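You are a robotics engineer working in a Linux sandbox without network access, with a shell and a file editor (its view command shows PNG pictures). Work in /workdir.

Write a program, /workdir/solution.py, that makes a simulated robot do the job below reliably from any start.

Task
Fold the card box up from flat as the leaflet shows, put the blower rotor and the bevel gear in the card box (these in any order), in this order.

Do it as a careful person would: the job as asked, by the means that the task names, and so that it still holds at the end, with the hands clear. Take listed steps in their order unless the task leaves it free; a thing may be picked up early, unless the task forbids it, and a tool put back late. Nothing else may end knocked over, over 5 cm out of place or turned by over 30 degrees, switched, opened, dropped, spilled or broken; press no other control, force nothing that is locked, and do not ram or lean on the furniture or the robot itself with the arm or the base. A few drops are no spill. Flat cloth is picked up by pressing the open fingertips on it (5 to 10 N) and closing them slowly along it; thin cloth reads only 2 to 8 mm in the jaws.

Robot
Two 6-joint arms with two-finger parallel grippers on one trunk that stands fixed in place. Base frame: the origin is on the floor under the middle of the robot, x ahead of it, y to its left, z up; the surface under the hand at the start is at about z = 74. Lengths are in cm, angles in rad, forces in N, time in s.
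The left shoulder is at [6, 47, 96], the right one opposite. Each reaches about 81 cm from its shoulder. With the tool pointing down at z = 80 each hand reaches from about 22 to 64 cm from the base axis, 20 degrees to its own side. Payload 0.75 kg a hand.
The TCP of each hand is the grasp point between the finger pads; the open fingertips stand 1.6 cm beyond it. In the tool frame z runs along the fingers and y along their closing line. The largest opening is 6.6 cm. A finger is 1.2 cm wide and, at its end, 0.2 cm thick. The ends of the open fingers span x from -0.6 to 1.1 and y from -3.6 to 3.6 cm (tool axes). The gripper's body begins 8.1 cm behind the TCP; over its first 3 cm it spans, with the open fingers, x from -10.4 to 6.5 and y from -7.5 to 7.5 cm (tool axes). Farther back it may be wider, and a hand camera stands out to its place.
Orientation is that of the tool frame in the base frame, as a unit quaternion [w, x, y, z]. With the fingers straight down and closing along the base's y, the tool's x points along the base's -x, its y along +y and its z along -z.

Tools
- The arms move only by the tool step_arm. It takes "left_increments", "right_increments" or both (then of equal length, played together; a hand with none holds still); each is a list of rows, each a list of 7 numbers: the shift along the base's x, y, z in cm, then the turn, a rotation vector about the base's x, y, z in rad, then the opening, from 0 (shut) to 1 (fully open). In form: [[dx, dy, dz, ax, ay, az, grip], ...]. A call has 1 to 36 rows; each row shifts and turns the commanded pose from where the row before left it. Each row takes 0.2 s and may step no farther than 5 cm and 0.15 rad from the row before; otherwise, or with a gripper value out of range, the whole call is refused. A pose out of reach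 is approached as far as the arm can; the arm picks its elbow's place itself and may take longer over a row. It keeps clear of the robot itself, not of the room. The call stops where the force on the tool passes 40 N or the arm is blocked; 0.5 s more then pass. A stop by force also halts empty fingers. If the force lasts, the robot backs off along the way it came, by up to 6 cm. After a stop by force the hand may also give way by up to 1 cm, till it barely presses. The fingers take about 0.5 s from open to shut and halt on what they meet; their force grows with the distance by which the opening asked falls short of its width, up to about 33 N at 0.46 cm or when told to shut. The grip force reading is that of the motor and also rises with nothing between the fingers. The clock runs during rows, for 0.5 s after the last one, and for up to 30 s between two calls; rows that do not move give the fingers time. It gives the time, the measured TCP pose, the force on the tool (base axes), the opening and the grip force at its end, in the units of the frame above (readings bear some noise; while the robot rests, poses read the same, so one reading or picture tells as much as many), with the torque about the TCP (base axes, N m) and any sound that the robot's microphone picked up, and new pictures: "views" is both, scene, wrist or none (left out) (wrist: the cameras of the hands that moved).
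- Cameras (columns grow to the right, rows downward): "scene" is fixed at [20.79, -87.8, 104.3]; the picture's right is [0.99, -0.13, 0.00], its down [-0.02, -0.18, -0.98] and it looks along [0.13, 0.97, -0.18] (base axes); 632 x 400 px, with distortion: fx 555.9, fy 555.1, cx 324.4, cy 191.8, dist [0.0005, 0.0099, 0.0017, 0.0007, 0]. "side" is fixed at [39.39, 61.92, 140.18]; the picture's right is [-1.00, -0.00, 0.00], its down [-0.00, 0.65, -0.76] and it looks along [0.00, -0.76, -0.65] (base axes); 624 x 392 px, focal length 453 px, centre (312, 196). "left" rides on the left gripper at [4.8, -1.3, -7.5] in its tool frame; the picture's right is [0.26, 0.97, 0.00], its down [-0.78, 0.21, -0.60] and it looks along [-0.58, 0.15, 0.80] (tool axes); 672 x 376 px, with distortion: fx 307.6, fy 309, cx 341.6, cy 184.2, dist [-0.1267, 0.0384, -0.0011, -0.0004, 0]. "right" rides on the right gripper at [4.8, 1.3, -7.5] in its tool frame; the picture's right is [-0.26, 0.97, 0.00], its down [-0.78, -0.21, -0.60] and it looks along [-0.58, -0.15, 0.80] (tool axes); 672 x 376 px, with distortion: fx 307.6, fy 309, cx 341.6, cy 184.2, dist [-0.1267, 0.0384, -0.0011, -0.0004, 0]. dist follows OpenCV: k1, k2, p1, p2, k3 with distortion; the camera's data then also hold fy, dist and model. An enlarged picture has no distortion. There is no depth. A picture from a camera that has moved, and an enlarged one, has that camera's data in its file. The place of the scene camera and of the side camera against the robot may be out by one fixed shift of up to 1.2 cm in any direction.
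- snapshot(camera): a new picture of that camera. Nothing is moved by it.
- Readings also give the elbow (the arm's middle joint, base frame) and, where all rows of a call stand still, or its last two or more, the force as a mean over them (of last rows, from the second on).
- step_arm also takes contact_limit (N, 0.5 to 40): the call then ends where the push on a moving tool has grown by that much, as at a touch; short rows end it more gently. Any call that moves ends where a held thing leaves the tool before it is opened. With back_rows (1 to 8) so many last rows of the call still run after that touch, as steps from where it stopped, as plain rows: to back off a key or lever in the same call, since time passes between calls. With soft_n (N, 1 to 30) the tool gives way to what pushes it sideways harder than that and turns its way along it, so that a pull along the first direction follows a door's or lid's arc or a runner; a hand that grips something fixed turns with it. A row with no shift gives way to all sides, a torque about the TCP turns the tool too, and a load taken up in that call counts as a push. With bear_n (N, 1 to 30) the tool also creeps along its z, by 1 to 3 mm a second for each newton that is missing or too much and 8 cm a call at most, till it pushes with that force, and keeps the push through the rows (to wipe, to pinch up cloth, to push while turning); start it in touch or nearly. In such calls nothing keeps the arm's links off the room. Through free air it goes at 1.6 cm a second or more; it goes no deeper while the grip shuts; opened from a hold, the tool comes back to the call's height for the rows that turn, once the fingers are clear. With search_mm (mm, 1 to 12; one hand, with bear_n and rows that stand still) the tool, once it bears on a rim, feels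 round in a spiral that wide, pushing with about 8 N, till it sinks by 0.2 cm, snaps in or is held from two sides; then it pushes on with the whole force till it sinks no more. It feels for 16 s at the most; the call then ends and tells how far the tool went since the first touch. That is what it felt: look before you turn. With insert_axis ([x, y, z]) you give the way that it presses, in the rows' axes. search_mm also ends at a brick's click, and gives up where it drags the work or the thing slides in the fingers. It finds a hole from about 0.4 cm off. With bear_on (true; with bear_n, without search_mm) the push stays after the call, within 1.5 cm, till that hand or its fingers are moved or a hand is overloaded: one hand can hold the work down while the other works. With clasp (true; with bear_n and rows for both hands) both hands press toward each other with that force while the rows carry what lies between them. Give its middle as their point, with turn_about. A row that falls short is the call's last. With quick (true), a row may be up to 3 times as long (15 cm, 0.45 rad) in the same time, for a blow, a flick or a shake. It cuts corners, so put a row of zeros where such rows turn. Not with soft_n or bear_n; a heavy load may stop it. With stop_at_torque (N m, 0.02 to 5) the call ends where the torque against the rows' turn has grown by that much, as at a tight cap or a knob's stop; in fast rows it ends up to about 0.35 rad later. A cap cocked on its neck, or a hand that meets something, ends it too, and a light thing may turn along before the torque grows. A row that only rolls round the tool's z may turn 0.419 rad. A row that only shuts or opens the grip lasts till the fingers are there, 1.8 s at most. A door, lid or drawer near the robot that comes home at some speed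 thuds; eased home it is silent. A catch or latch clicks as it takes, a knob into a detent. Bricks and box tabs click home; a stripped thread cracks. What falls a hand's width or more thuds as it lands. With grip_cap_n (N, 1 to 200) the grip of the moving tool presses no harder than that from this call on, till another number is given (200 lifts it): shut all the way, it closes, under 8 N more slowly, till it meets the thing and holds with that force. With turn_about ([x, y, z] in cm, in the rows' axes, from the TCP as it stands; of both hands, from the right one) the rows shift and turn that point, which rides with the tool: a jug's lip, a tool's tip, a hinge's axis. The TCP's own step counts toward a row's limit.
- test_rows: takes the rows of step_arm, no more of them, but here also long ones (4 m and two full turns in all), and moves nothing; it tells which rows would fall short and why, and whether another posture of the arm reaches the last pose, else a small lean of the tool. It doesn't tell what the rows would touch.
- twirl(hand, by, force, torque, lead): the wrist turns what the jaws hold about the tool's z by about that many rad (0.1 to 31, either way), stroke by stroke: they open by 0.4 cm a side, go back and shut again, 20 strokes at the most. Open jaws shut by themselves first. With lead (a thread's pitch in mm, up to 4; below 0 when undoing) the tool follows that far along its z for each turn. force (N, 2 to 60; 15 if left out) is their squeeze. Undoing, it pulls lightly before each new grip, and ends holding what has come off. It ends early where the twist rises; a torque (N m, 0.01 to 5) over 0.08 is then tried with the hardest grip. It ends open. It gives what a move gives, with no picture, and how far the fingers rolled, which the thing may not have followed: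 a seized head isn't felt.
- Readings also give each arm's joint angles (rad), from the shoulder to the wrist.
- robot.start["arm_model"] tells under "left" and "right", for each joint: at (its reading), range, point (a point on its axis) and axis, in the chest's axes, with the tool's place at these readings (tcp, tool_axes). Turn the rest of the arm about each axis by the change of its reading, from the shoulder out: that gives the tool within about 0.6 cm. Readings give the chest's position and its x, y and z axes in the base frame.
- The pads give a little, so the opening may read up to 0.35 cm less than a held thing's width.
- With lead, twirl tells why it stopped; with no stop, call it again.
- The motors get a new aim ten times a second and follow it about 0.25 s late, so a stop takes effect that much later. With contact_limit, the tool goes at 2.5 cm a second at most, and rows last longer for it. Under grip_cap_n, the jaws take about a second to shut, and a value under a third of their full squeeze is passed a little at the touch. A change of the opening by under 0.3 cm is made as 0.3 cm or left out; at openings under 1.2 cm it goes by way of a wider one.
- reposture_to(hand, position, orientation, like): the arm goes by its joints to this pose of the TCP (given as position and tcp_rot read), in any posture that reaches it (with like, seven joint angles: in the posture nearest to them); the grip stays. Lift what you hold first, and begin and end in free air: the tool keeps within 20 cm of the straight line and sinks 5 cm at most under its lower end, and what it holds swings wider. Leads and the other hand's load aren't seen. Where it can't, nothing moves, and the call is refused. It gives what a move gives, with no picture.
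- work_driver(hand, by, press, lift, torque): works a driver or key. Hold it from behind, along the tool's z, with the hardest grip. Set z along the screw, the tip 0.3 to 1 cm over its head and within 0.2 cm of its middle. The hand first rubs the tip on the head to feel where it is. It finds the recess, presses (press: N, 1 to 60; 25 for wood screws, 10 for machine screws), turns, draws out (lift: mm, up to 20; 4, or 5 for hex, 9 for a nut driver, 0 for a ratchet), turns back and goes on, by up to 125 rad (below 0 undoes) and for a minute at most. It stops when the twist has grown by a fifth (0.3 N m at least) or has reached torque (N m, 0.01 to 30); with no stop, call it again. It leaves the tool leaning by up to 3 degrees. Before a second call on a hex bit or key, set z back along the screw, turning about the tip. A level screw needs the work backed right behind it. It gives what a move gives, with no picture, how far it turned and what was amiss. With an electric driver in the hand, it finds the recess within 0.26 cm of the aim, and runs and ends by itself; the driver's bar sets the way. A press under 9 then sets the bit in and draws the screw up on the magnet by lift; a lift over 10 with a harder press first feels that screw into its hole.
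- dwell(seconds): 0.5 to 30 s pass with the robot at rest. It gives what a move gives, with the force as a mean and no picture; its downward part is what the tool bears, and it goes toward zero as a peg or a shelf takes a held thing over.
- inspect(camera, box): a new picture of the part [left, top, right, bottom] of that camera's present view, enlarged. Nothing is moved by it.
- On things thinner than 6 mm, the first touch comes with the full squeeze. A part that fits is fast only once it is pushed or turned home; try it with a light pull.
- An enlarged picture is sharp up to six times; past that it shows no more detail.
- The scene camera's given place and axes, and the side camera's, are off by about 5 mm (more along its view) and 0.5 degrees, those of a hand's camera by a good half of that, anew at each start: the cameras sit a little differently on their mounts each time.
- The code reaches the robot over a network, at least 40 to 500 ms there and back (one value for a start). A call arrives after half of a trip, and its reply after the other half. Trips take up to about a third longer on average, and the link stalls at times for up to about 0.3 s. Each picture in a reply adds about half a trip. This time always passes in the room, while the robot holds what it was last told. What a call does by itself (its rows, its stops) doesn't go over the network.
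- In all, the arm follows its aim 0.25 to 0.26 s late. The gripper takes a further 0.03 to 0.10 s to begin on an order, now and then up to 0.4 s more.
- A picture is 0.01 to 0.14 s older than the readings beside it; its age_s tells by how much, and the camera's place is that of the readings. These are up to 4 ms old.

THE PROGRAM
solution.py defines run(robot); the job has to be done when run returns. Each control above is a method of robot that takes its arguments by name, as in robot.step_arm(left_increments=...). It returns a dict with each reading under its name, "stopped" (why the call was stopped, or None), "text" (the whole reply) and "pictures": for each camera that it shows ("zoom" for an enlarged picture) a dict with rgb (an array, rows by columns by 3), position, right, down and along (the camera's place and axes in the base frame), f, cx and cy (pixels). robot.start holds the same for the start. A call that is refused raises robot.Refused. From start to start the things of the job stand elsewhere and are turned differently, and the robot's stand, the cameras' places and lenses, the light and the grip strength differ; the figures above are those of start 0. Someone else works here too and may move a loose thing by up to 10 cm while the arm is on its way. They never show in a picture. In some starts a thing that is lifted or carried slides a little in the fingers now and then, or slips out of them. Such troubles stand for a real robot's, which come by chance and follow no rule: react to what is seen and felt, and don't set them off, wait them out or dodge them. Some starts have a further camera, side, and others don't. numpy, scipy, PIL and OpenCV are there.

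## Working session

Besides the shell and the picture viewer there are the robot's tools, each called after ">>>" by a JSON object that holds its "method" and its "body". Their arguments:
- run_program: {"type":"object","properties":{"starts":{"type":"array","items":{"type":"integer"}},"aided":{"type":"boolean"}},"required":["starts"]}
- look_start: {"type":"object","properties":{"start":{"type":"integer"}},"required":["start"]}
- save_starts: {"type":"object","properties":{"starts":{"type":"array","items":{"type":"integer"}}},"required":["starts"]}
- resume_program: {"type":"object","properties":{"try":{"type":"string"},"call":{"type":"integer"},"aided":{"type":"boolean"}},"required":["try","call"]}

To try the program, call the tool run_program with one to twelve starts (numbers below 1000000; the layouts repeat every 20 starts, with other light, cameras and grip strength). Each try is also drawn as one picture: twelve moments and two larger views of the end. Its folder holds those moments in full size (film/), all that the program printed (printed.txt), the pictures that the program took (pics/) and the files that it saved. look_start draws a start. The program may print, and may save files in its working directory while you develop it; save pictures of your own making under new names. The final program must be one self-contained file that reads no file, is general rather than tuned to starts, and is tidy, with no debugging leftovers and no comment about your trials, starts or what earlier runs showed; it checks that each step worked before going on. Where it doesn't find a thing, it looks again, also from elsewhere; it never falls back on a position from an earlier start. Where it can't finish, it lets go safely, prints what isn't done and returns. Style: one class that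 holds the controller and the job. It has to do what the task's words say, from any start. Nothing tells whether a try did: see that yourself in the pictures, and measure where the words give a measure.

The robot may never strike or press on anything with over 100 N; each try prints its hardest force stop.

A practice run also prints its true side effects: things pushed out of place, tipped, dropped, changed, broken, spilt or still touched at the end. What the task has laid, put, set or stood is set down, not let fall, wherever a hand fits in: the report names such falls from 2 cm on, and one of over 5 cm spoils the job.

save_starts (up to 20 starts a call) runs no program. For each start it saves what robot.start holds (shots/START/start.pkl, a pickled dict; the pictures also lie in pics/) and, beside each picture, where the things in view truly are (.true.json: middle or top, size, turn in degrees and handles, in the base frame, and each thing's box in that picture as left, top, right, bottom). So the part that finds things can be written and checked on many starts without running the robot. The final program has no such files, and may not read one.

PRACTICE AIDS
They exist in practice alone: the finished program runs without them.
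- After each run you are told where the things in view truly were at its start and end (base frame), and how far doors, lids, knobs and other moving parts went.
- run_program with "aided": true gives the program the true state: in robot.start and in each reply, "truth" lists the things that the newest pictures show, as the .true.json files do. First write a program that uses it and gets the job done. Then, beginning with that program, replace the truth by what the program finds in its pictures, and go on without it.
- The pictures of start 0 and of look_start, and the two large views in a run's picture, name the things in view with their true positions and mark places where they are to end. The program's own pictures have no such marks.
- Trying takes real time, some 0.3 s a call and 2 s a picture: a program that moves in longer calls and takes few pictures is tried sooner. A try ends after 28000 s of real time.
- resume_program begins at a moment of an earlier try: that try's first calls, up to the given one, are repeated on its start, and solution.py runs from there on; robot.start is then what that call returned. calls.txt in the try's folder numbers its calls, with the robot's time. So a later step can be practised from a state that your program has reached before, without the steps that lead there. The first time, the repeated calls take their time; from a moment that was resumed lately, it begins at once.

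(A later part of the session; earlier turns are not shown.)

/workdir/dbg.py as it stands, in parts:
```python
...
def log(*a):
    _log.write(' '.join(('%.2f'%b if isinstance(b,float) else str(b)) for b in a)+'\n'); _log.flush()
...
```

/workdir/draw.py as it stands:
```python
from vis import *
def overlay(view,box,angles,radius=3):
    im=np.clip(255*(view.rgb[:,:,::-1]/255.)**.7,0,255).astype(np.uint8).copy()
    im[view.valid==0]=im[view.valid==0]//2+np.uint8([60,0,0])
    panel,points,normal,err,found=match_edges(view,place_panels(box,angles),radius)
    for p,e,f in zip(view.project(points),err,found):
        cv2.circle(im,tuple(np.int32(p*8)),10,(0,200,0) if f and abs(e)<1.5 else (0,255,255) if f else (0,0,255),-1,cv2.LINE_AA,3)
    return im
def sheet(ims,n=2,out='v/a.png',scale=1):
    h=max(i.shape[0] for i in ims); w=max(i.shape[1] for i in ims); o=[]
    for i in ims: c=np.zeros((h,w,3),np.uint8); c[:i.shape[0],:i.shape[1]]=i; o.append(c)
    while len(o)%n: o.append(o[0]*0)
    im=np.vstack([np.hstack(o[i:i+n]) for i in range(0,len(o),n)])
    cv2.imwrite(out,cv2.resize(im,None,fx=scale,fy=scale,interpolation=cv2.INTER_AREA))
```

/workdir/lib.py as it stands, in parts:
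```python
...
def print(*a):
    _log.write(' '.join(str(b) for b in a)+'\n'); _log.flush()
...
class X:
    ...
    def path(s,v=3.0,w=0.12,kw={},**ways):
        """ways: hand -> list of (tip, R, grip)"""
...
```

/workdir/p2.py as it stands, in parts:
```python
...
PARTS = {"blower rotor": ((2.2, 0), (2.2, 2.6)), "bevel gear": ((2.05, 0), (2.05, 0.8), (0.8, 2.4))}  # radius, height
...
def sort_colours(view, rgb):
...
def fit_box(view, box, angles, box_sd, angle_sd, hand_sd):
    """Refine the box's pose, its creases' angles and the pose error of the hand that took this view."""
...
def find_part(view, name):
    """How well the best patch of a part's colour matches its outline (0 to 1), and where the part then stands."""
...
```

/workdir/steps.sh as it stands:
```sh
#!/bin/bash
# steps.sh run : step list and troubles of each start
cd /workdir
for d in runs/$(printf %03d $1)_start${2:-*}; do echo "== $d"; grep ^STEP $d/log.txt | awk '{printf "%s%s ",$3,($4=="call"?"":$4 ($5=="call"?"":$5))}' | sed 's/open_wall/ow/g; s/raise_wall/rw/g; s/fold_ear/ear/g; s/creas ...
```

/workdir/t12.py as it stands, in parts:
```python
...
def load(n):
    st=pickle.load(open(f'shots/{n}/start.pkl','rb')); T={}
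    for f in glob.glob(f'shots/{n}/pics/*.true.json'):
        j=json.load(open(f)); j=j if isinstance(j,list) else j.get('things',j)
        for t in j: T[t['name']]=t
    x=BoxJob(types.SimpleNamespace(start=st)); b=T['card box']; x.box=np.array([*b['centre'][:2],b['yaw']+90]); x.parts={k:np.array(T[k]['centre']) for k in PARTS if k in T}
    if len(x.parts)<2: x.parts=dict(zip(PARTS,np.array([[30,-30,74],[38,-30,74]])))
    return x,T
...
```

```bash
cd /workdir; grep -n -A14 'place_part' runs/087_start27/log.txt | cut -c1-220 | head -60; cat > t25.py <<'E'
from t12 import *
import cv2
def unpack(d):
    v=types.SimpleNamespace(K=d['K'],eye=d['eye'],axes=d['axes'],pivot=d['pivot'],valid=d['valid'],offset=np.zeros(3),twist=np.eye(3)); sort_colours(v,d['rgb'].astype(np.float32)); return v
if __name__=='__main__':
  ims=[]
  for a in sys.argv[1:]:
    r,s,n=a.split(':'); d=pickle.load(open(f'runs/{int(r):03d}_start{s}/look{int(n):03d}.pkl','rb')); v=unpack(d['views'][0])
    im=np.clip(255*(v.rgb[:,:,::-1]/255)**.7,0,255).astype(np.uint8); m=im.copy()
    m[v.parts['blower rotor']]=(0,0,255); m[v.parts['bevel gear']]=(255,0,0); ims.append(np.hstack([im,m]))
    print([find_part(v,p) for p in PARTS])
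  cv2.imwrite('v/a.png',np.vstack(ims))
E
python3 t25.py 87:27:55
```

```text
221:STEP 20 place_part blower rotor call 331 t540 | F86 B88 rf90 lf90 rb90 lb90 Ro90 Rt87 Ri93 Lo90 Lt87 Li93 box[31.9  6.5  0. ] t0
222- look54 r 26+221/24 box [-0.2  0.4 -1.3] dz 0.01 w [-1.5 -1.5  4. ] F85 B85 rf90 lf90 rb90 lb90 Ro90 Rt85 Ri95 Lo90 Lt85 Li95
223- set t551 r [0.2 1.9 0.8] F [0. 0. 7.] op 4.3/18 | F86 B88 rf90 lf90 rb90 lb90 Ro90 Rt87 Ri93 Lo90 Lt87 Li93 box[31.9  6.5  0. ] t0
224- part blower rotor 0.40 [34.32  8.11 74.  ] [32.0, 8.7, 75.6]
225:FAILED RuntimeError('the blower rotor is not in the box') ['place_part:1253'] F86 B88 rf90 lf90 rb90 lb90 Ro90 Rt87 Ri93 Lo90 Lt87 Li93 box[31.9  6.4  0. ] t0
226- pic 56
227-STEP 21 survey  call 340 t554 | F86 B88 rf90 lf90 rb90 lb90 Ro90 Rt87 Ri93 Lo90 Lt87 Li93 box[31.9  6.4  0. ] t0
228- look57 l 35+179/58 352+127/2 box [0.1 0.  0.5] dz 0.16 w [-3.   0.2  2.6] F83 B85 rf90 lf90 rb90 lb90 Ro90 Rt85 Ri95 Lo87 Lt85 Li95
229- look58 l 26+172/115 879+82/23 box [0.2 0.4 0.8] dz 0.08 w [-2.  -0.1  2.6] F83 B84 rf90 lf90 rb90 lb90 Ro91 Rt85 Ri95 Lo89 Lt85 Li95
230- look59 r 27+137/100 box [0.2 0.4 0.8] dz -0.20 w [-0.6 -3.6  3.7] F83 B84 rf90 lf90 rb90 lb90 Ro91 Rt85 Ri95 Lo89 Lt85 Li95
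231- look60 r 53+57/24 box [0.2 0.4 0.8] dz 0.01 w [-1.7 -1.3  4. ] F83 B84 rf90 lf90 rb90 lb90 Ro91 Rt85 Ri95 Lo89 Lt85 Li95
232- part blower rotor 0.85 [32.12  9.07 74.  ] [32.0, 8.7, 75.6]
233- part bevel gear 0.80 [ 34.85 -29.01  74.  ] [34.3, -29.4, 75.6]
234-STEP 22 straighten 32.5 call 347 t562 | F86 B88 rf90 lf90 rb90 lb90 Ro90 Rt87 Ri93 Lo90 Lt87 Li93 box[31.9  6.4  0. ] t0
235- axes left (90, 1, 18)
236- look61 l 12+121/75 box [-0.4  0.2 -0.1] dz 0.21 w [-1.9  0.3  2.7] F85 B85 rf90 lf90 rb90 lb90 Ro91 Rt85 Ri95 Lo89 Lt85 Li95
237- pinched t574 l [7.1 3.5 3.1] F [-4.  3.  2.] op 0.2/26 | F86 B88 rf90 lf90 rb90 lb90 Ro90 Rt87 Ri93 Lo90 Lt87 Li93 box[31.9  6.4  0. ] t0
238- carried t578 l [7.2 3.1 3.2] F [ 6. -4.  4.] op 0.2/26 | F86 B89 rf90 lf90 rb90 lb90 Ro90 Rt87 Ri93 Lo90 Lt86 Li93 box[33.3 26.2  0. ] t0
239- look62 l 24+108/57 box [-0.7 -0.   0.4] dz 0.14 w [-1.7  0.3  2.7] F85 B85 rf90 lf90 rb90 lb90 Ro91 Rt85 Ri95 Lo89 Lt85 Li95
[(0.3946213737933825, array([34.4,  8.1, 74. ])), (0.0, None)]
```

View /workdir/v/a.png

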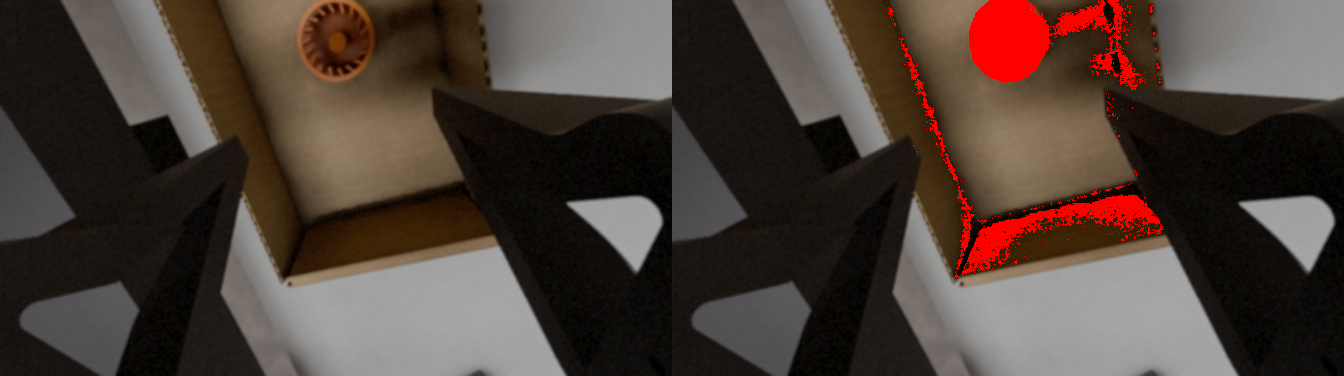

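```bash
cd /workdir; cat > t26.py <<'E'
from t25 import *
import re,os
# all saved part views
items=[]
for lg in sorted(glob.glob('runs/0[78]*_start*/log.txt')):
    d=os.path.dirname(lg)
    for f in sorted(glob.glob(d+'/look*.pkl')):
        if os.path.getsize(f)<1000: continue
        k=pickle.load(open(f,'rb'))
        if 'T' in k and 'guesses' not in k and 'views' in k and 'pivot' in k['views'][0]: items.append((f,k))
print(len(items)); pickle.dump(items,open('partviews.pkl','wb'))
E
python3 t26.py; python3 - <<'E'
import sys; sys.path.insert(0,'/workdir')
import os; os.chdir('/workdir')
from t25 import *
d=pickle.load(open('runs/087_start27/look055.pkl','rb')); v=unpack(d['views'][0])
for n,(y0,y1,x0,x1) in dict(rim=(72,78,325,345),inner=(55,62,320,350),hub=(38,46,333,342),shadow=(12,24,390,425),wall=(225,240,350,420),floor=(120,160,330,400)).items():
    p=v.rgb[y0:y1,x0:x1].reshape(-1,3); r,g,b=p.T; print(n,np.median(p,0),np.percentile((r-g)/r,[5,50,95])*100,np.percentile((r-g)/(r-b),[5,50,95])*100)
E
```

```text
177
rim [83.5 38.  16. ] [49.2 55.4 81. ] [66.3 69.1 81. ]
inner [29.  8.  2.] [60.  73.9 85.1] [71.4 78.7 87.3]
hub [82. 29.  1.] [62.9 64.6 66.3] [64.6 65.4 66.9]
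shadow [14.  5.  1.] [52.3 64.3 75. ] [60.  66.7 75. ]
wall [32. 14.  1.] [51.4 54.8 60. ] [53.1 56.7 62.1]
floor [104.  82.  57.] [19.6 21.8 23.5] [46.8 47.9 50. ]
```

```bash
cd /workdir; cp p3.py p3_087.bak; cp p2.py p2_087.bak; cat > t27.py <<'E'
from t25 import *
items=pickle.load(open('partviews.pkl','rb'))
for f,k in items:
    v=unpack(k['views'][0]); out=[]
    for name in PARTS:
        base=v.parts[name].copy(); res=[]
        for least in (0,25,45):
            v.parts[name]=base&(v.rgb.max(2)>least); s,p=find_part(v,name)
            t=k['T'].get(name,{}).get('centre')
            res.append((s,np.linalg.norm(p[:2]-t[:2]) if p is not None and t else -1))
        if max(r[0] for r in res)>.45: out.append(name[:3]+' '+' '.join('%.2f/%.1f'%r for r in res))
    print(f[5:],' | '.join(out))
E
python3 t27.py > o.txt; awk 'NR%3==0' o.txt | head -70; grep 087_start27 o.txt
```

```text
075_start17/look060.pkl blo 0.93/0.3 0.94/0.3 0.95/0.3
075_start17/look065.pkl blo 0.58/9.8 0.00/-1.0 0.00/-1.0 | bev 0.85/0.4 0.85/0.4 0.87/0.5
076_start0/look062.pkl blo 0.96/0.5 0.96/0.5 0.97/0.5
076_start0/look067.pkl bev 0.83/0.5 0.83/0.5 0.86/0.5
076_start3/look057.pkl blo 0.96/0.6 0.96/0.6 0.96/0.6
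076_start3/look065.pkl blo 0.98/0.5 0.98/0.5 0.98/0.5
078_start3/look057.pkl blo 0.92/0.2 0.93/0.3 0.93/0.3 | bev 0.85/0.9 0.85/0.9 0.87/1.0
078_start3/look062.pkl bev 0.82/0.2 0.82/0.2 0.85/0.3
079_start1/look060.pkl blo 0.96/0.2 0.96/0.2 0.96/0.2
079_start1/look065.pkl bev 0.85/0.2 0.85/0.2 0.87/0.2
079_start13/look053.pkl blo 0.96/0.3 0.96/0.3 0.96/0.3 | bev 0.87/0.1 0.87/0.2 0.88/0.3
079_start13/look058.pkl blo 0.67/11.9 0.00/-1.0 0.00/-1.0 | bev 0.83/0.3 0.83/0.3 0.84/0.3
079_start14/look063.pkl blo 0.96/0.4 0.96/0.4 0.96/0.4 | bev 0.65/0.9 0.65/0.9 0.56/0.7
079_start14/look068.pkl bev 0.82/0.5 0.82/0.5 0.83/0.6
079_start6/look056.pkl blo 0.98/0.4 0.98/0.4 0.99/0.4
079_start6/look061.pkl bev 0.82/0.6 0.82/0.6 0.86/0.8
079_start7/look056.pkl blo 0.94/0.5 0.94/0.5 0.95/0.6
079_start7/look061.pkl blo 0.65/8.9 0.30/12.6 0.00/-1.0 | bev 0.83/0.6 0.84/0.6 0.88/0.7
080_start1/look059.pkl blo 0.96/0.3 0.96/0.3 0.96/0.3 | bev 0.56/1.9 0.56/1.9 0.51/1.8
080_start1/look064.pkl bev 0.84/0.3 0.84/0.3 0.85/0.4
080_start2/look050.pkl blo 0.94/0.2 0.94/0.2 0.95/0.3 | bev 0.59/1.0 0.59/1.0 0.59/1.0
080_start2/look055.pkl blo 0.67/11.8 0.00/-1.0 0.00/-1.0 | bev 0.81/0.3 0.81/0.3 0.82/0.4
080_start5/look051.pkl blo 0.93/0.3 0.93/0.3 0.94/0.3
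080_start5/look056.pkl blo 0.65/9.4 0.23/13.4 0.00/-1.0 | bev 0.82/0.3 0.82/0.3 0.84/0.3
083_start10/look054.pkl blo 0.90/0.9 0.90/0.9 0.90/0.9 | bev 0.94/1.9 0.93/1.9 0.89/1.8
083_start10/look059.pkl bev 0.84/1.0 0.84/1.0 0.87/1.0
083_start11/look064.pkl blo 0.91/0.4 0.92/0.4 0.92/0.4
083_start11/look069.pkl bev 0.85/0.1 0.85/0.1 0.88/0.0
083_start12/look054.pkl blo 0.93/0.3 0.96/0.3 0.97/0.3 | bev 0.74/0.3 0.70/0.4 0.67/0.5
083_start12/look059.pkl bev 0.84/0.3 0.84/0.3 0.86/0.4
083_start15/look062.pkl blo 0.90/0.2 0.90/0.2 0.91/0.3 | bev 0.83/0.5 0.83/0.5 0.86/0.5
083_start15/look067.pkl bev 0.80/0.3 0.80/0.3 0.81/0.3
083_start16/look054.pkl blo 0.90/0.3 0.90/0.3 0.91/0.3 | bev 0.90/0.2 0.90/0.2 0.88/0.2
083_start16/look059.pkl bev 0.81/0.1 0.81/0.1 0.85/0.0
083_start19/look056.pkl blo 0.90/0.4 0.90/0.4 0.91/0.4
083_start19/look061.pkl bev 0.81/0.2 0.81/0.2 0.83/0.2
083_start4/look067.pkl blo 0.94/0.1 0.94/0.1 0.94/0.1 | bev 0.89/0.2 0.89/0.2 0.89/0.3
083_start4/look072.pkl bev 0.87/0.0 0.87/0.0 0.87/0.0
083_start8/look054.pkl blo 0.98/0.9 0.98/0.9 0.98/0.9
083_start8/look059.pkl bev 0.84/0.9 0.84/0.9 0.86/1.1
083_start9/look056.pkl blo 0.93/0.9 0.97/1.0 0.97/1.0
083_start9/look061.pkl bev 0.83/1.1 0.83/1.1 0.86/1.3
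086_start18/look094.pkl blo 0.91/0.0 0.91/0.0 0.91/0.0
086_start18/look099.pkl bev 0.88/0.2 0.88/0.2 0.90/0.2
087_start20/look058.pkl blo 0.92/0.2 0.92/0.2 0.92/0.2
087_start20/look063.pkl blo 0.55/12.3 0.00/-1.0 0.00/-1.0 | bev 0.80/0.3 0.80/0.3 0.81/0.3
087_start25/look056.pkl blo 0.48/1.6 0.94/0.5 0.95/0.5
087_start25/look061.pkl blo 0.62/11.2 0.00/-1.0 0.00/-1.0 | bev 0.80/0.5 0.80/0.5 0.82/0.6
087_start26/look071.pkl blo 0.93/0.5 0.93/0.5 0.93/0.5
087_start26/look076.pkl bev 0.87/0.5 0.88/0.5 0.90/0.6
087_start27/look055.pkl blo 0.39/2.4 0.93/0.3 0.95/0.3
087_start28/look056.pkl blo 0.97/1.0 0.97/1.0 0.97/1.0
087_start28/look061.pkl bev 0.83/1.1 0.83/1.1 0.84/1.1
087_start31/look058.pkl blo 0.90/0.4 0.91/0.4 0.92/0.4
087_start31/look063.pkl blo 0.61/9.4 0.00/-1.0 0.00/-1.0 | bev 0.83/0.2 0.84/0.2 0.87/0.2
087_start33/look075.pkl blo 0.96/0.3 0.96/0.3 0.96/0.3 | bev 0.86/0.4 0.87/0.5 0.87/0.5
087_start33/look080.pkl bev 0.82/0.3 0.82/0.3 0.86/0.3
087_start34/look056.pkl blo 0.93/0.5 0.97/0.5 0.97/0.5 | bev 0.60/1.8 0.58/1.8 0.51/1.6
087_start34/look061.pkl bev 0.85/0.6 0.85/0.6 0.87/0.7
087_start27/look051.pkl blo 0.92/0.5 0.92/0.5 0.92/0.5 | bev 0.81/0.4 0.81/0.4 0.81/0.4
087_start27/look052.pkl blo 0.95/0.3 0.95/0.3 0.95/0.3 | bev 0.84/0.3 0.84/0.3 0.84/0.3
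087_start27/look055.pkl blo 0.39/2.4 0.93/0.3 0.95/0.3
```

```bash
cd /workdir; ./steps.sh 87 26 | cut -c1-250 | head -50; grep -n 'STEP\|look\|FAILED\|aligned' runs/087_start26/log.txt | cut -c1-200 | head -70; python3 t12.py | head -20
```

```text
== runs/087_start26
survey slide survey ow1 ow1 rw1 slide survey ow1 rw1 ow1 rw1 st39.0 ow-1 rw-1 ear-11 ear11 ear-1-1 ear1-1 sq-1 cf-1 rf-1 cf1 rf1 pickrotor placerotor pickgear placegear 
1:STEP 1 survey  call 0 t0 |  box[42.   9.5 -3. ] t0
2: look1 l 33+4/161 31+28/161 box [-0.8 -1.   0.5] dz -0.05 w [ 2.5  1.4 -0.4] 
3: look2 l 15+35/208 15+61/208 box [-1.4 -0.8 -0.4] dz -0.04 w [ 3.7  0.1 -0.4] 
4: aligned [-1.35 -1.17 -1.18] [ 2.5   1.4  -2.13]
5: look3 r 51+10/134 box [-1.3 -1.2 -1.2] dz 1.10 w [ 2.   7.1 -3.8] 
6: look4 r 65+-1/32 box [-1.3 -1.2 -1.2] dz 0.06 w [ 4.6  5.5 -3.5] 
9:STEP 2 slide_blank  call 6 t5 |  box[42.   9.5 -3. ] t0
11: look5 l 13+110/94 box [ 0.4 -0.1  0.6] dz -0.47 w [ 2.7  1.2 -1.6] 
13: look6 r 21+127/84 box [-0.8  0.2  1.2] dz 0.24 w [ 2.9  4.3 -3.9] 
14:STEP 3 survey  call 17 t28 |  box[33.6 10.9  0. ] t0
15: look7 l 16+3/134 16+17/135 box [-0.9 -0.9 -0.8] dz -0.44 w [ 3.1  0.9 -1.6] 
16: look8 l 14+19/210 14+34/213 box [-1.  -0.9 -1.3] dz -0.54 w [ 3.6 -0.2 -1.5] 
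17: aligned [-1.04 -0.91 -1.31] [ 3.09  0.88 -2.08]
18: look9 r 21+7/115 box [-1.  -0.9 -1.3] dz 0.79 w [ 2.3  7.1 -4.3] 
19: look10 r 40+-5/32 box [-1.  -0.9 -1.3] dz 0.26 w [ 4.3  6.7 -4.2] 
22:STEP 4 open_wall 1 call 25 t39 |  box[33.2 10.6 -1. ] t0
24: look11 r 17+110/59 box [-2.   0.3  1.6] dz 0.36 w [ 0.8  4.8 -4.7] 
27: look12 l 7+95/142 box [-0.1 -0.7 -0.7] dz -0.47 w [ 3.9 -0.9 -1.4] 
45: look13 l 18+110/145 18+119/146 18+119/145 box [ 0.1 -0.7 -0.9] dz -0.53 w [ 4.  -0.8 -1.6] B6
46:STEP 5 open_wall 1 call 57 t79 | B6 rf1 box[31.7 10.9  3. ] t0
49: look14 l 13+46/130 19+56/113 box [ 0.  -0.8 -0.6] dz -0.60 w [ 3.9 -0.7 -1.6] B3
67: look15 l 19+80/130 19+88/124 19+90/126 box [-0.  -0.5 -1.1] dz -0.46 w [ 4.  -0.7 -1.7] B30
68:STEP 6 raise_wall 1 call 83 t102 | B33 rf1 box[31.1 10.8  5. ] t0
70: look16 r 13+155/91 box [-1.2  0.6  1.1] dz 0.45 w [ 2.1  2.7 -4.9] B30
73: look17 l 21+53/69 6+122/94 box [-1.1  0.7  0.1] dz -0.06 w [ 3.9  1.1 -1.7] B2
74:STEP 7 slide_blank  call 93 t117 | B33 rf1 box[31.1 10.8  5. ] t0
76: look18 l 26+78/77 box [0.2 0.1 0.8] dz -0.35 w [ 3.5  2.  -2. ] B2
78: look19 r 18+106/69 box [ 0.1  0.1 -0.2] dz 0.27 w [ 2.3  2.5 -4.8] B2
79:STEP 8 survey  call 104 t133 | B33 rf1 box[33.  11.6  0. ] t0
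80: look20 l 16+2/134 157+18/9 box [-1.9 -0.8 -0.5] dz -0.45 w [ 3.3  3.3 -2.1] B2
81: look21 l 12+19/187 12+40/189 box [-2.5 -0.9 -1.5] dz -0.89 w [ 3.4  3.2 -2. ] B2
82: aligned [-2.37 -0.94 -2.29] [ 3.37  3.21 -3.83]
83: look22 r 18+8/115 box [-2.4 -0.9 -2.3] dz 0.63 w [ 2.3 10.6 -5.5] B2
84: look23 r 35+-3/29 box [-2.4 -0.9 -2.3] dz 0.32 w [ 4.2  9.7 -3.3] B2
87:STEP 9 open_wall 1 call 112 t145 | B33 rf1 box[33.5 11.7  0. ] t0
89: look24 r 18+116/59 box [-2.4  0.6  0.6] dz 0.31 w [ 1.5  9.3 -5.8] B2
92: look25 l 12+121/104 9+136/113 box [-0.5 -0.7 -2.5] dz -0.26 w [ 2.9  0.4 -2.7] B1
110: look26 l 13+115/91 14+135/85 16+152/72 box [-0.  -0.4 -2.4] dz -0.27 w [ 3.7 -0.9 -2.8] B36
111:STEP 10 raise_wall 1 call 148 t188 | F1 B41 rf1 box[32.2 11.6  4. ] t0
113: look27 r 17+152/63 box [-1.5  0.5  0.4] dz 0.40 w [ 1.3  5.  -6.1] B36
116: look28 l 27+58/72 9+113/97 box [-1.7  0.9 -1.8] dz 0.07 w [ 3.8  1.6 -2.7] B2
117:STEP 11 open_wall 1 call 160 t205 | F1 B41 rf1 box[32.2 11.6  4. ] t0
119: look29 r 18+76/65 box [-1.4  0.4  0.4] dz 0.29 w [ 1.5  4.4 -6.2] B2
122: look30 l 15+92/62 27+83/49 box [-1.  -0.7 -1. ] dz -0.07 w [ 2.6 -0.4 -2.6] B22
123:STEP 12 raise_wall 1 call 172 t221 | F1 B41 rf1 box[32.2 11.6  4. ] t0
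125: look31 r 15+102/82 box [-0.9  0.5 -0.1] dz 0.40 w [ 1.7  3.  -6.2] B22
128: look32 l 17+39/88 28+94/85 box [-1.1  0.8 -1. ] dz 0.01 w [ 3.8  0.7 -2.6] B24
137: look33 l 9+115/102 81+115/97 134+105/97 box [-0.3 -0.9 -1.3] dz -0.28 w [ 2.6  0.4 -2.7] B86 rb-10 lb-10
138:STEP 13 straighten 39.0 call 198 t268 | F1 B90 rf1 rb-22 lb-22 Ro0 box[31.4 12.   8. ] t0
140: look34 l 18+59/120 box [-0.1 -0.6 -1.2] dz -0.38 w [ 2.3  0.2 -2.6] B87 rb-10 lb-10
143: look35 l 14+37/111 box [-0.1 -0.9 -1.2] dz -0.42 w [ 2.3 -0.1 -2.6] B87 rb-10 lb-10
144:STEP 14 open_wall -1 call 208 t284 | F1 B88 rf1 rb-22 lb-22 box[39.1 12.2  0. ] t0
146: look36 r 38+66/64 box [-0.7  0.1 -0.5] dz 0.54 w [ 2.   3.3 -6.4] B87 rb-10 lb-10
149: look37 l 18+138/175 box [-0.6 -1.  -0.9] dz -0.41 w [ 3.4 -0.7 -2.5] F1 B87 rb-10 lb-10
167: look38 l 10+110/88 9+121/91 9+123/94 box [-0.2 -1.  -1.1] dz -0.24 w [ 3.2 -1.2 -2.5] F15 B87 rb-10 lb-10
168:STEP 15 raise_wall -1 call 240 t315 | F25 B88 rb-22 lb-22 box[38.7 11.9  1. ] t0
170: look39 r 36+105/68 box [-0.6  0.1 -0.8] dz 0.41 w [ 1.3  2.7 -6.3] F15 B87 rb-10 lb-10
173: look40 l 8+125/65 16+137/58 box [-0.2  0.1 -1. ] dz -0.11 w [ 3.1 -1.7 -2.5] F18 B87 rb-10 lb-10
182: look41 l 19+164/122 22+163/108 208+153/83 box [-0.  -0.7 -0.7] dz -0.35 w [ 2.6 -0.6 -2.5] F85 B87 rf-10 lf-11 rb-10 lb-10
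183:STEP 16 fold_ear -1 1 call 265 t361 | F87 B88 rf-11 lf-11 rb-22 lb-22 box[39.5 12.  -2. ] t0
185: look42 l 19+97/95 box [ 0.  -0.8 -0.5] dz -0.30 w [ 2.2 -0.3 -2.5] F83 B87 rf-10 lf-10 rb-10 lb-10
191: look43 l 15+91/76 22+103/70 55+102/74 box [-0.1 -0.9 -0.5] dz -0.32 w [ 2.4  0.1 -2.5] F78 B87 rf-10 lf85 rb-10 lb-10
192:STEP 17 fold_ear 1 1 call 279 t391 | F82 B88 rf-11 lf92 rb-22 lb-22 box[39.7 12.1 -3. ] t0
194: look44 l 23+69/100 box [-0.1 -0.9 -0.8] dz -0.30 w [ 2.1  0.1 -2.5] F77 B88 rf-10 lf89 rb-10 lb2
200: look45 l 16+85/109 17+97/110 28+98/98 box [ 0.1 -0.8 -0.8] dz -0.38 w [ 2.3 -0.3 -2.5] F77 B82 rf-10 lf89 rb-10 lb85
201:STEP 18 fold_ear -1 -1 call 291 t419 | F82 B80 rf-11 lf92 rb-22 lb91 box[39.7 12.1 -3. ] t0
203: look46 l 13+86/126 box [ 0.3 -0.6 -1.3] dz -0.36 w [ 2.3 -0.2 -2.5] F76 B81 rf-10 lf89 rb-10 lb85
206: look47 r 17+119/105 box [ 0.6  0.  -2.6] dz 0.15 w [ 3.   3.3 -6.2] F79 B88 rf-11 lf89 rb-10 lb85
212: look48 r 17+83/84 29+93/75 57+93/78 box [ 0.7  0.2 -3.2] dz 0.01 w [ 3.3  3.4 -6.1] F77 B88 rf85 lf89 rb-10 lb85
213:STEP 19 fold_ear 1 -1 call 310 t458 | F78 B88 rf86 lf92 rb-22 lb90 box[37.3 12.3  0. ] t0
0 [35.9, -26.0, 74.6] -102.0 [[32.0, -25.2, 75.7], [39.9, -26.9, 75.6]] [11.5, 11.5, 11.5, 11.5, 11.5, 11.5, 11.5]
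1 [28.0, -11.1, 74.6] -149.0 [[25.9, -7.7, 75.7], [30.0, -14.5, 75.6]] [23.9, 23.9, 23.9, 23.9, 21.3, 18.8, 16.2]
2 [38.1, -12.2, 74.6] -86.0 [[34.1, -12.5, 75.7], [42.1, -11.8, 75.6]] [17.2, 17.4, 17.6, 17.8, 17.9, 18.1, 18.1]
3 [25.4, -16.2, 74.6] -3.0 [[25.2, -20.2, 75.7], [25.6, -12.2, 75.6]] [18.0, 17.8, 17.8, 17.6, 17.6, 17.6, 11.5]
4 None None [[26.4, -15.2, 75.7], [34.2, -17.4, 75.6]] [15.5, 15.5, 14.9, 14.1, 13.6, 13.3, 12.8]
5 [43.5, -24.1, 74.6] -79.0 [[39.5, -24.9, 75.7], [47.4, -23.4, 75.6]] [11.5, 11.5, 11.5, 11.5, 11.5, 11.5, 11.5]
6 [36.3, -29.1, 74.6] -148.0 [[34.2, -25.7, 75.7], [38.4, -32.5, 75.6]] [11.5, 11.5, 11.5, 11.5, 11.5, 11.5, 11.5]
7 [30.7, -31.2, 74.6] -64.0 [[27.1, -32.9, 75.7], [34.3, -29.4, 75.6]] [11.5, 11.5, 11.5, 11.5, 11.5, 11.5, 11.5]
8 [30.7, -23.2, 74.6] -97.0 [[26.7, -22.7, 75.7], [34.6, -23.7, 75.6]] [11.5, 11.5, 11.5, 11.5, 11.5, 11.5, 11.5]
9 [41.7, -20.1, 74.6] -68.0 [[38.0, -21.7, 75.7], [45.4, -18.6, 75.6]] [11.5, 11.5, 11.5, 11.5, 11.5, 11.7, 12.5]
10 [35.3, -18.0, 74.6] -112.0 [[31.6, -16.5, 75.7], [39.0, -19.6, 75.6]] [14.6, 14.6, 14.6, 14.6, 14.6, 13.8, 13.0]
11 [33.8, -35.2, 74.6] -168.0 [[32.9, -31.3, 75.7], [34.7, -39.1, 75.6]] [11.5, 11.5, 11.5, 11.5, 11.5, 11.5, 11.5]
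12 [27.3, -18.4, 74.6] -107.0 [[23.5, -17.2, 75.7], [31.1, -19.5, 75.6]] [13.3, 12.7, 12.1, 11.5, 11.5, 11.5, 11.5]
13 [25.9, -7.2, 74.6] -100.0 [[22.0, -6.6, 75.7], [29.9, -7.9, 75.6]] [23.2, 22.8, 22.5, 22.0, 21.7, 21.5, 21.2]
14 [22.3, -13.6, 74.6] 179.0 [[22.4, -9.6, 75.7], [22.2, -17.6, 75.6]] [20.4, 20.3, 20.3, 20.3, 11.5, 11.5, 11.5]
15 [31.2, -13.5, 74.6] -64.0 [[27.6, -15.2, 75.7], [34.8, -11.7, 75.6]] [19.1, 19.5, 19.5, 19.5, 19.5, 19.5, 19.5]
16 [32.5, -18.6, 74.6] 11.0 [[33.3, -22.5, 75.7], [31.7, -14.7, 75.6]] [16.1, 16.1, 16.1, 16.1, 16.1, 16.1, 16.1]
17 [31.7, -29.4, 74.6] 45.0 [[34.5, -32.3, 75.7], [28.9, -26.6, 75.6]] [11.5, 11.5, 11.5, 11.5, 11.5, 11.5, 11.5]
18 [36.5, -25.1, 74.6] -79.0 [[32.6, -25.8, 75.7], [40.5, -24.3, 75.6]] [11.5, 11.5, 11.5, 11.5, 11.5, 11.5, 11.5]
19 [39.7, -15.2, 74.6] -92.0 [[35.7, -15.0, 75.7], [43.7, -15.3, 75.6]] [14.7, 14.7, 14.7, 14.7, 14.7, 14.7, 14.6]
```

```bash
cd /workdir; cat t20.py; cat t14.py | head -30; python3 t20.py 87:26:17 87:26:28
```

```text
from t14 import *
ims=[]
for a in sys.argv[1:]:
    r,s,n=map(int,a.split(':')); d=pickle.load(open(f'runs/{r:03d}_start{s}/look{n:03d}.pkl','rb')); view=unpack(d['views'][0])
    for p,g in d['guesses'][-2:]:
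        an=d['angles'].copy(); an[list(g)]=list(g.values()); f=fit_box(view,p,an,d['box_sd'],d['angle_sd'],d['doubt'])
        h,w=view.valid.shape; v,u=np.mgrid[0:h,0:w].reshape(2,-1); label,_,panel=[q.reshape(h,w) for q in cast(place_panels(f.box,f.angles),f.view.eye,rays(f.view,np.c_[u,v]))]
        im=np.clip(255*(view.rgb[:,:,::-1]/255.)**.7,0,255).astype(np.uint8); k=(panel*3+label).astype(np.float32)
        im[(k!=np.roll(k,1,0))|(k!=np.roll(k,1,1))]=(0,0,255); ims.append(im); print(round(f.wrong,3),round(f.cost,3),f.box.round(1))
sheet(ims,2,scale=1)
import pickle,sys,numpy as np,cv2
src=''.join(open(f).read() for f in('p1.py','p2.py'))
exec(src)
from draw import sheet
def unpack(v):
    w=SimpleNamespace(K=v['K'],eye=v['eye'],axes=v['axes'],pivot=v['pivot'],valid=v['valid'],offset=np.zeros(3),twist=np.eye(3)); sort_colours(w,v['rgb'].astype(np.float32)); return w
def show(view,box,angles):
    h,w=view.valid.shape; v,u=np.mgrid[0:h,0:w].reshape(2,-1)
    label=cast(place_panels(box,angles),view.eye,rays(view,np.c_[u,v]))[0].reshape(h,w)
    im=np.clip(255*(view.rgb[:,:,::-1]/255.)**.7,0,255).astype(np.uint8); o=im.copy()
    ground=on_level(view,np.c_[u,v],0); near=(abs((ground[:,:2]-box[:2])@turn(EZ,box[2])[:2,:2])<[16,28]).all(1).reshape(h,w)
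    o[view.card&near&(label==0)&(view.valid>0)]=(0,0,255); o[view.bare&(label==1)&(view.valid>0)]=(255,0,0)
    return [im,o]
if __name__=='__main__':
    ims=[]
    for a in sys.argv[1:]:
        r,s,n=map(int,a.split(':')); d=pickle.load(open(f'runs/{r:03d}_start{s}/look{n:03d}.pkl','rb')); views=[unpack(v) for v in d['views']]
        sd=d['angle_sd']; fits=[]
        for p,g in d['guesses']:
                an=d['angles'].copy(); an[list(g)]=list(g.values()); fits.append(fit_box(views[0],p,an,d['box_sd'],sd,d['doubt']))
        f=min(fits,key=lambda f:f.cost); print(a,round(f.wrong,3),f.box.round(1),f.angles.round(),d['truth'])
        for v in [f.view]: ims+=show(v,f.box,f.angles)
    sheet(ims,2,scale=1)
0.006 0.09 [31.3 10.2  5.1]
0.021 0.039 [30.  11.5  5.1]
0.009 0.08 [32.2 11.1  2.2]
0.026 0.047 [30.6 12.5  2.2]
```

View /workdir/v/a.png

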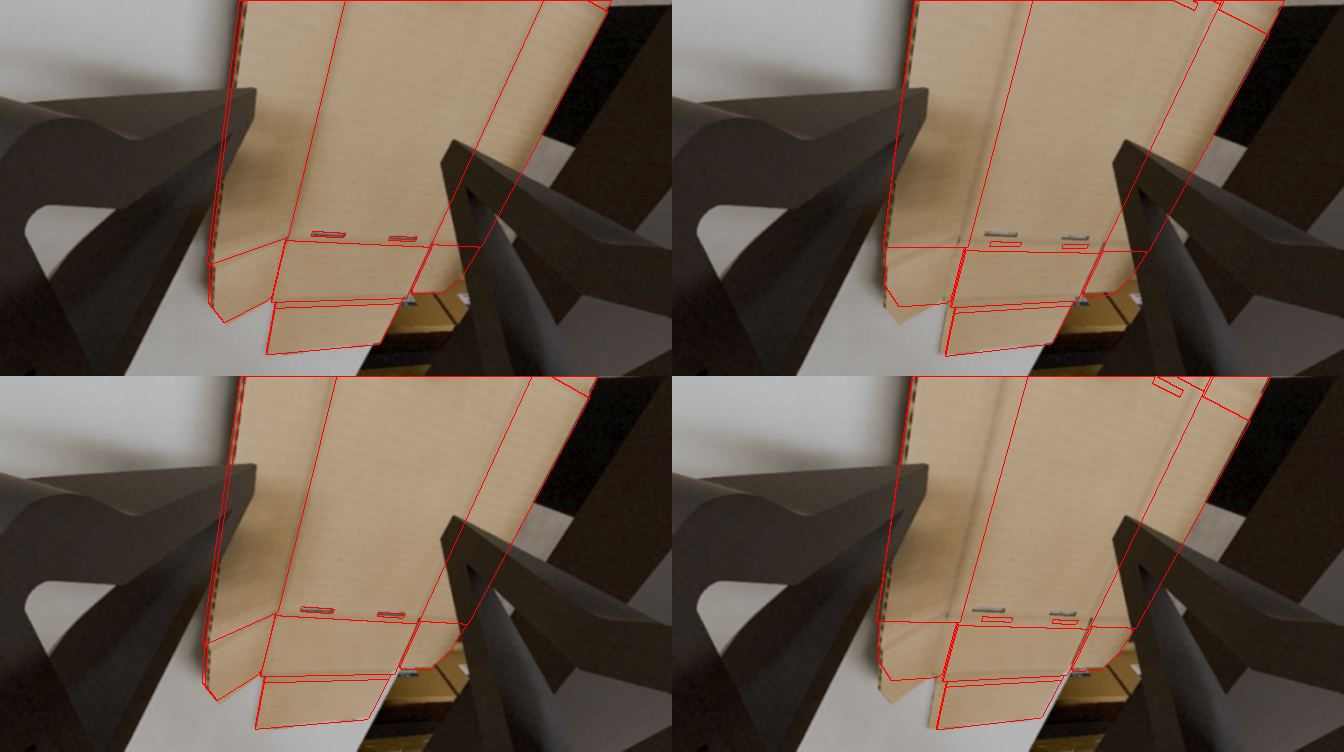

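```bash
cd /workdir; cat t21.py; cat t22.py; ls runs | sed 's/_.*//' | uniq -c | tail -15
```

```text
# all fits of looks with several guesses
import pickle,sys,glob,numpy as np
import t14
from t14 import *
from multiprocessing import Pool
def one(f):
    d=pickle.load(open(f,'rb'))
    if 'guesses' not in d or d['truth'] is None or len(d['guesses'])<2 or d['box_sd'][0]>3: return None
    v=unpack(d['views'][0]); out=[]
    for p,g in d['guesses']:
        an=d['angles'].copy(); an[list(g)]=list(g.values()); q=fit_box(v,p,an,d['box_sd'],d['angle_sd'],d['doubt'])
        out.append(dict(g=g,wrong=q.wrong,edges=q.edges,moved=t14.MOVED[0],uneven=t14.MOVED[1],box=q.box-d['truth'][0],angles=q.angles))
    return f,out,d['truth'][1],sorted({k for p,g in d['guesses'] for k in g})
if __name__=='__main__':
    fs=sorted(glob.glob(sys.argv[1]))
    with Pool(2) as P: R=[r for r in P.map(one,fs) if r]
    pickle.dump(R,open('v/multi.pkl','wb')); print(len(R))
import pickle,numpy as np
np.set_printoptions(precision=1,suppress=True,linewidth=200,legacy='1.25')
R=pickle.load(open('v/multi.pkl','rb'))
for wb,wa,wu in ((0,0,1),(.005,0,1),(.01,0,1),(.02,0,1),(.01,.002,1),(.01,.005,1),(.01,0,.5),(.01,0,0)):
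    bad=[]
    for f,out,T,ks in R:
        c=[o['wrong']+wu*o['uneven']-o['edges']/2000+wb*(o['moved'][:3]**2).sum()+wa*(o['moved'][3:15]**2).sum() for o in out]
        err=[np.nanmax(abs(o['angles'][ks]-T[ks])) for o in out]; k=np.argmin(c)
        if err[k]>min(err)+12: bad.append((f[5:].replace('_start',':').replace('/look',':')[:-4],round(c[np.argmin(err)]-c[k],3),out[k]['angles'][ks],T[ks]))
    print(wb,wa,wu,len(bad))
    if (wb,wa,wu) in((.01,0,.5),(.01,0,0)):
        for b in bad: print('   ',b)
      1 073
      1 074
      4 075
      4 076
      1 077
      1 078
      8 079
      8 080
      1 081
      1 082
     10 083
      1 084
      1 085
      1 086
     10 087
```

```bash
cd /workdir; cat > t28.py <<'E'
# multi-guess looks refitted with several box doubts
import pickle,sys,glob,numpy as np
import t14
from t14 import *
from multiprocessing import Pool
def one(f):
    d=pickle.load(open(f,'rb'))
    if 'guesses' not in d or d['truth'] is None or len(d['guesses'])<2 or d['box_sd'][0]>3: return None
    v=unpack(d['views'][0]); res={}
    for name,least in (('as',0),('1.2',1.2),('1.6',1.6)):
      out=[]
      for p,g in d['guesses']:
        sd=np.maximum(d['box_sd'],(least,least,0))
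        an=d['angles'].copy(); an[list(g)]=list(g.values()); q=fit_box(v,p,an,sd,d['angle_sd'],d['doubt'])
        out.append(dict(g=g,wrong=q.wrong,edges=q.edges,moved=t14.MOVED[0],uneven=t14.MOVED[1],box=q.box-d['truth'][0],angles=q.angles))
      res[name]=out
    return f,res,d['truth'][1],sorted({k for p,g in d['guesses'] for k in g})
if __name__=='__main__':
    fs=sorted(glob.glob('runs/08[0-9]_start*/look*.pkl')+glob.glob('runs/079_start*/look*.pkl'))
    with Pool(2) as P: R=[r for r in P.map(one,fs,8) if r]
    pickle.dump(R,open('v/multi.pkl','wb')); print(len(R))
E
time OMP_NUM_THREADS=1 python3 t28.py; cat > t29.py <<'E'
import pickle,numpy as np
np.set_printoptions(precision=1,suppress=True,linewidth=200,legacy='1.25')
R=pickle.load(open('v/multi.pkl','rb'))
for name in ('as','1.2','1.6'):
  for wb,wu,first in ((.01,.5,.01),(.005,.5,.01),(.01,.5,.02),(.01,.25,.01),(.01,1,.01)):
    bad=[]; E=[]
    for f,res,T,ks in R:
        out=res[name]
        c=[o['wrong']+wu*o['uneven']-o['edges']/2000+wb*(o['moved'][:3]**2).sum() for o in out]; c[0]-=first
        err=[np.nanmax(abs(o['angles'][ks]-T[ks])) for o in out]; k=np.argmin(c); E.append(min(err[k],20))
        if err[k]>min(err)+12: bad.append((f[5:].replace('_start',':').replace('/look',':')[:-4],round(c[np.argmin(err)]-c[k],3),out[k]['angles'][ks],T[ks]))
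    print(name,wb,wu,first,len(bad),np.mean(E).round(2))
    if (wb,wu,first)==(.01,.5,.01):
        for b in bad: print('   ',b)
E
python3 t29.py
```

```text
555
as 0.01 0.5 0.01 30 5.44
    ('079:1:021', 0.011, array([5.2]), array([21.1]))
    ('079:1:039', 0.004, array([7.5]), array([86.1]))
    ('079:14:033', 0.003, array([5.9]), array([92.]))
    ('079:14:042', 0.065, array([52.8, 54.4, 35.2]), array([89.6, 84.2, 95.1]))
    ('079:2:033', 0.002, array([7.2]), array([90.8]))
    ('079:5:035', 0.006, array([6.8]), array([91.]))
    ('079:5:037', 0.009, array([7.]), array([92.8]))
    ('079:7:033', 0.005, array([6.8]), array([94.6]))
    ('079:7:035', 0.009, array([7.2]), array([94.6]))
    ('079:7:037', 0.005, array([7.1]), array([94.6]))
    ('079:7:039', 0.004, array([6.8]), array([94.6]))
    ('080:11:021', 0.001, array([10.4]), array([23.8]))
    ('080:4:022', 0.0, array([1.9]), array([22.5]))
    ('080:5:021', 0.006, array([8.6]), array([24.4]))
    ('083:15:028', 0.005, array([2.4]), array([21.9]))
    ('083:18:043', 0.004, array([84.9]), array([40.7]))
    ('083:4:021', 0.019, array([3.2]), array([23.8]))
    ('083:4:022', 0.0, array([1.7]), array([23.8]))
    ('083:9:022', 0.004, array([2.4]), array([24.3]))
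    ('085:18:088', 0.004, array([84.7]), array([40.9]))
    ('085:18:098', 0.002, array([84.9]), array([41.]))
    ('085:18:108', 0.001, array([84.9]), array([41.]))
    ('087:26:017', 0.041, array([1.6]), array([33.1]))
    ('087:26:025', 0.007, array([1.5]), array([32.9]))
    ('087:26:028', 0.023, array([1.8]), array([41.3]))
    ('087:27:021', 0.028, array([4.1]), array([20.3]))
    ('087:28:021', 0.027, array([3.9]), array([20.9]))
    ('087:28:022', 0.001, array([2.9]), array([20.9]))
    ('087:31:021', 0.024, array([4.1]), array([19.3]))
    ('087:31:022', 0.005, array([3.3]), array([19.3]))
as 0.005 0.5 0.01 30 5.44
as 0.01 0.5 0.02 41 5.75
as 0.01 0.25 0.01 33 5.53
as 0.01 1 0.01 27 5.36
1.2 0.01 0.5 0.01 31 5.43
    ('079:1:021', 0.019, array([6.]), array([21.1]))
    ('079:1:039', 0.004, array([8.]), array([86.1]))
    ('079:14:033', 0.004, array([5.9]), array([92.]))
    ('079:14:042', 0.063, array([52.4, 54.1, 35. ]), array([89.6, 84.2, 95.1]))
    ('079:2:033', 0.002, array([7.2]), array([90.8]))
    ('079:5:023', 0.005, array([9.]), array([27.2]))
    ('079:5:035', 0.005, array([6.9]), array([91.]))
    ('079:5:037', 0.009, array([7.]), array([92.8]))
    ('079:7:033', 0.003, array([6.8]), array([94.6]))
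    ('079:7:035', 0.008, array([7.3]), array([94.6]))
    ('079:7:037', 0.006, array([7.2]), array([94.6]))
    ('079:7:039', 0.003, array([6.7]), array([94.6]))
    ('080:10:036', 0.002, array([37.3,  2.9,  2.4]), array([ 0.6, -0.1, -0.2]))
    ('080:5:021', 0.009, array([8.8]), array([24.4]))
    ('083:12:021', 0.019, array([2.6]), array([25.2]))
    ('083:15:028', 0.003, array([2.4]), array([21.9]))
    ('083:15:029', 0.017, array([2.]), array([33.4]))
    ('083:18:029', 0.004, array([14.5]), array([31.4]))
    ('083:18:043', 0.005, array([84.9]), array([40.7]))
    ('083:19:023', 0.009, array([9.3]), array([26.8]))
    ('083:4:021', 0.002, array([3.3]), array([23.8]))
    ('083:9:022', 0.005, array([2.4]), array([24.3]))
    ('085:18:088', 0.004, array([84.8]), array([40.9]))
    ('085:18:098', 0.001, array([84.9]), array([41.]))
    ('087:20:025', 0.007, array([10.6]), array([25.6]))
    ('087:26:025', 0.008, array([1.5]), array([32.9]))
    ('087:27:021', 0.026, array([4.2]), array([20.3]))
    ('087:28:021', 0.029, array([3.8]), array([20.9]))
    ('087:28:022', 0.001, array([2.9]), array([20.9]))
    ('087:31:021', 0.028, array([4.8]), array([19.3]))
    ('087:31:022', 0.005, array([3.3]), array([19.3]))
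1.2 0.005 0.5 0.01 32 5.46
1.2 0.01 0.5 0.02 43 5.76
1.2 0.01 0.25 0.01 33 5.5
1.2 0.01 1 0.01 30 5.4
1.6 0.01 0.5 0.01 33 5.54
    ('079:1:021', 0.027, array([3.5]), array([21.1]))
    ('079:1:039', 0.004, array([8.]), array([86.1]))
    ('079:14:033', 0.005, array([5.9]), array([92.]))
    ('079:14:042', 0.056, array([52. , 53.9, 34.9]), array([89.6, 84.2, 95.1]))
    ('079:14:052', 0.02, array([53.4, 53.4, 35.2]), array([89.6, 83.4, 95.9]))
    ('079:2:033', 0.002, array([7.2]), array([90.8]))
    ('079:5:023', 0.008, array([8.6]), array([27.2]))
    ('079:5:035', 0.006, array([6.9]), array([91.]))
    ('079:5:037', 0.009, array([7.]), array([92.8]))
    ('079:7:033', 0.002, array([6.7]), array([94.6]))
    ('079:7:035', 0.007, array([7.2]), array([94.6]))
    ('079:7:037', 0.005, array([7.1]), array([94.6]))
    ('079:7:039', 0.005, array([6.8]), array([94.6]))
    ('080:10:036', 0.003, array([37.5,  3. ,  2.4]), array([ 0.6, -0.1, -0.2]))
    ('080:5:021', 0.008, array([7.7]), array([24.4]))
    ('083:11:021', 0.008, array([9.4]), array([23.4]))
    ('083:12:021', 0.019, array([2.9]), array([25.2]))
    ('083:15:028', 0.023, array([2.4]), array([21.9]))
    ('083:15:029', 0.019, array([2.3]), array([33.4]))
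    ('083:18:029', 0.005, array([14.5]), array([31.4]))
    ('083:18:043', 0.005, array([84.9]), array([40.7]))
    ('083:19:023', 0.011, array([9.6]), array([26.8]))
    ('083:9:022', 0.005, array([2.4]), array([24.3]))
    ('085:18:088', 0.004, array([84.8]), array([40.9]))
    ('085:18:098', 0.002, array([84.9]), array([41.]))
    ('085:18:108', 0.0, array([84.9]), array([41.]))
    ('087:20:025', 0.018, array([2.7]), array([25.6]))
    ('087:26:025', 0.004, array([1.4]), array([32.9]))
    ('087:27:021', 0.029, array([4.3]), array([20.3]))
    ('087:28:021', 0.026, array([4.1]), array([20.9]))
    ('087:28:022', 0.0, array([2.8]), array([20.9]))
    ('087:31:021', 0.029, array([4.8]), array([19.3]))
    ('087:31:022', 0.004, array([3.3]), array([19.3]))
1.6 0.005 0.5 0.01 34 5.57
1.6 0.01 0.5 0.02 44 5.83
1.6 0.01 0.25 0.01 34 5.57
1.6 0.01 1 0.01 31 5.48
real	7m3.547s
user	13m49.231s
sys	0m8.609s
```

```bash
cd /workdir; python3 - <<'E'
import pickle,numpy as np
np.set_printoptions(precision=0,suppress=True,linewidth=200,legacy='1.25')
R=pickle.load(open('v/multi.pkl','rb'))
rows=[]
for f,res,T,ks in R:
    out=res['as']
    if len(out)==2 and out[0]['g']=={} and list(out[1]['g'].values())==[1]:
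        d=pickle.load(open(f,'rb')); k=ks[0]
        c=[o['wrong']+.5*o['uneven']-o['edges']/2000+.01*(o['moved'][:3]**2).sum() for o in out]; c[0]-=.01
        rows.append((k,round(d['angles'][k]),round(T[k]),round(out[0]['angles'][k]),round(c[1]-c[0],3)))
print(len(rows)); print(sorted(rows))
E
```

```text
71
[(1, 11, 23, 13, 0.019), (1, 11, 24, 13, 0.018), (1, 12, 23, 14, 0.022), (1, 12, 23, 17, 0.039), (1, 12, 26, 15, 0.039), (1, 13, 21, 17, 0.037), (1, 13, 24, 18, 0.014), (1, 13, 24, 19, 0.041), (1, 13, 25, 18, 0.042), (1, 14, 25, 19, 0.038), (1, 15, 16, 14, -0.002), (1, 15, 25, 16, 0.022), (1, 16, 26, 17, 0.022), (1, 17, 22, 20, 0.018), (1, 17, 28, 21, 0.03), (1, 17, 31, 20, 0.019), (1, 19, 23, 22, 0.018), (1, 19, 24, 22, 0.034), (1, 19, 27, 23, 0.025), (1, 19, 35, 26, 0.057), (1, 20, 24, 22, 0.042), (1, 20, 25, 23, 0.036), (1, 20, 26, 23, 0.036), (1, 20, 28, 24, 0.034), (1, 21, 20, 21, 0.038), (1, 22, 21, 23, 0.026), (1, 22, 22, 22, 0.016), (1, 22, 24, 23, 0.028), (1, 22, 31, 23, 0.015), (1, 22, 31, 27, 0.054), (1, 24, 24, 24, 0.023), (1, 24, 27, 26, 0.037), (1, 29, 33, 31, 0.016), (1, 30, 36, 33, 0.014), (1, 31, 34, 33, 0.044), (2, 13, 18, 17, 0.043), (2, 14, 14, 15, 0.004), (2, 14, 15, 16, 0.05), (2, 14, 16, 16, 0.004), (2, 15, 16, 17, 0.015), (2, 17, 16, 18, 0.007), (2, 17, 19, 18, 0.043), (2, 17, 19, 19, 0.037), (2, 17, 19, 19, 0.037), (2, 18, 16, 17, 0.038), (2, 18, 18, 19, 0.017), (2, 18, 19, 19, 0.046), (2, 18, 20, 20, 0.045), (2, 18, 20, 20, 0.05), (2, 18, 21, 20, 0.043), (2, 18, 22, 20, 0.053), (2, 19, 20, 21, 0.02), (2, 19, 21, 21, 0.039), (2, 19, 22, 21, 0.045), (2, 19, 23, 22, 0.044), (2, 19, 24, 22, 0.049), (2, 20, 21, 22, 0.035), (2, 20, 22, 22, 0.05), (2, 20, 23, 22, 0.062), (2, 21, 21, 21, 0.031), (2, 21, 22, 23, 0.049), (2, 21, 23, 22, 0.04), (2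, 21, 23, 23, 0.007), (2, 21, 24, 23, 0.041), (2, 21, 24, 24, 0.045), (2, 22, 20, 22, 0.074), (2, 22, 41, 24, 0.066), (2, 24, 24, 26, 0.054), (2, 26, 28, 27, 0.056), (2, 30, 33, 32, -0.041), (2, 36, 41, 38, -0.023)]
```

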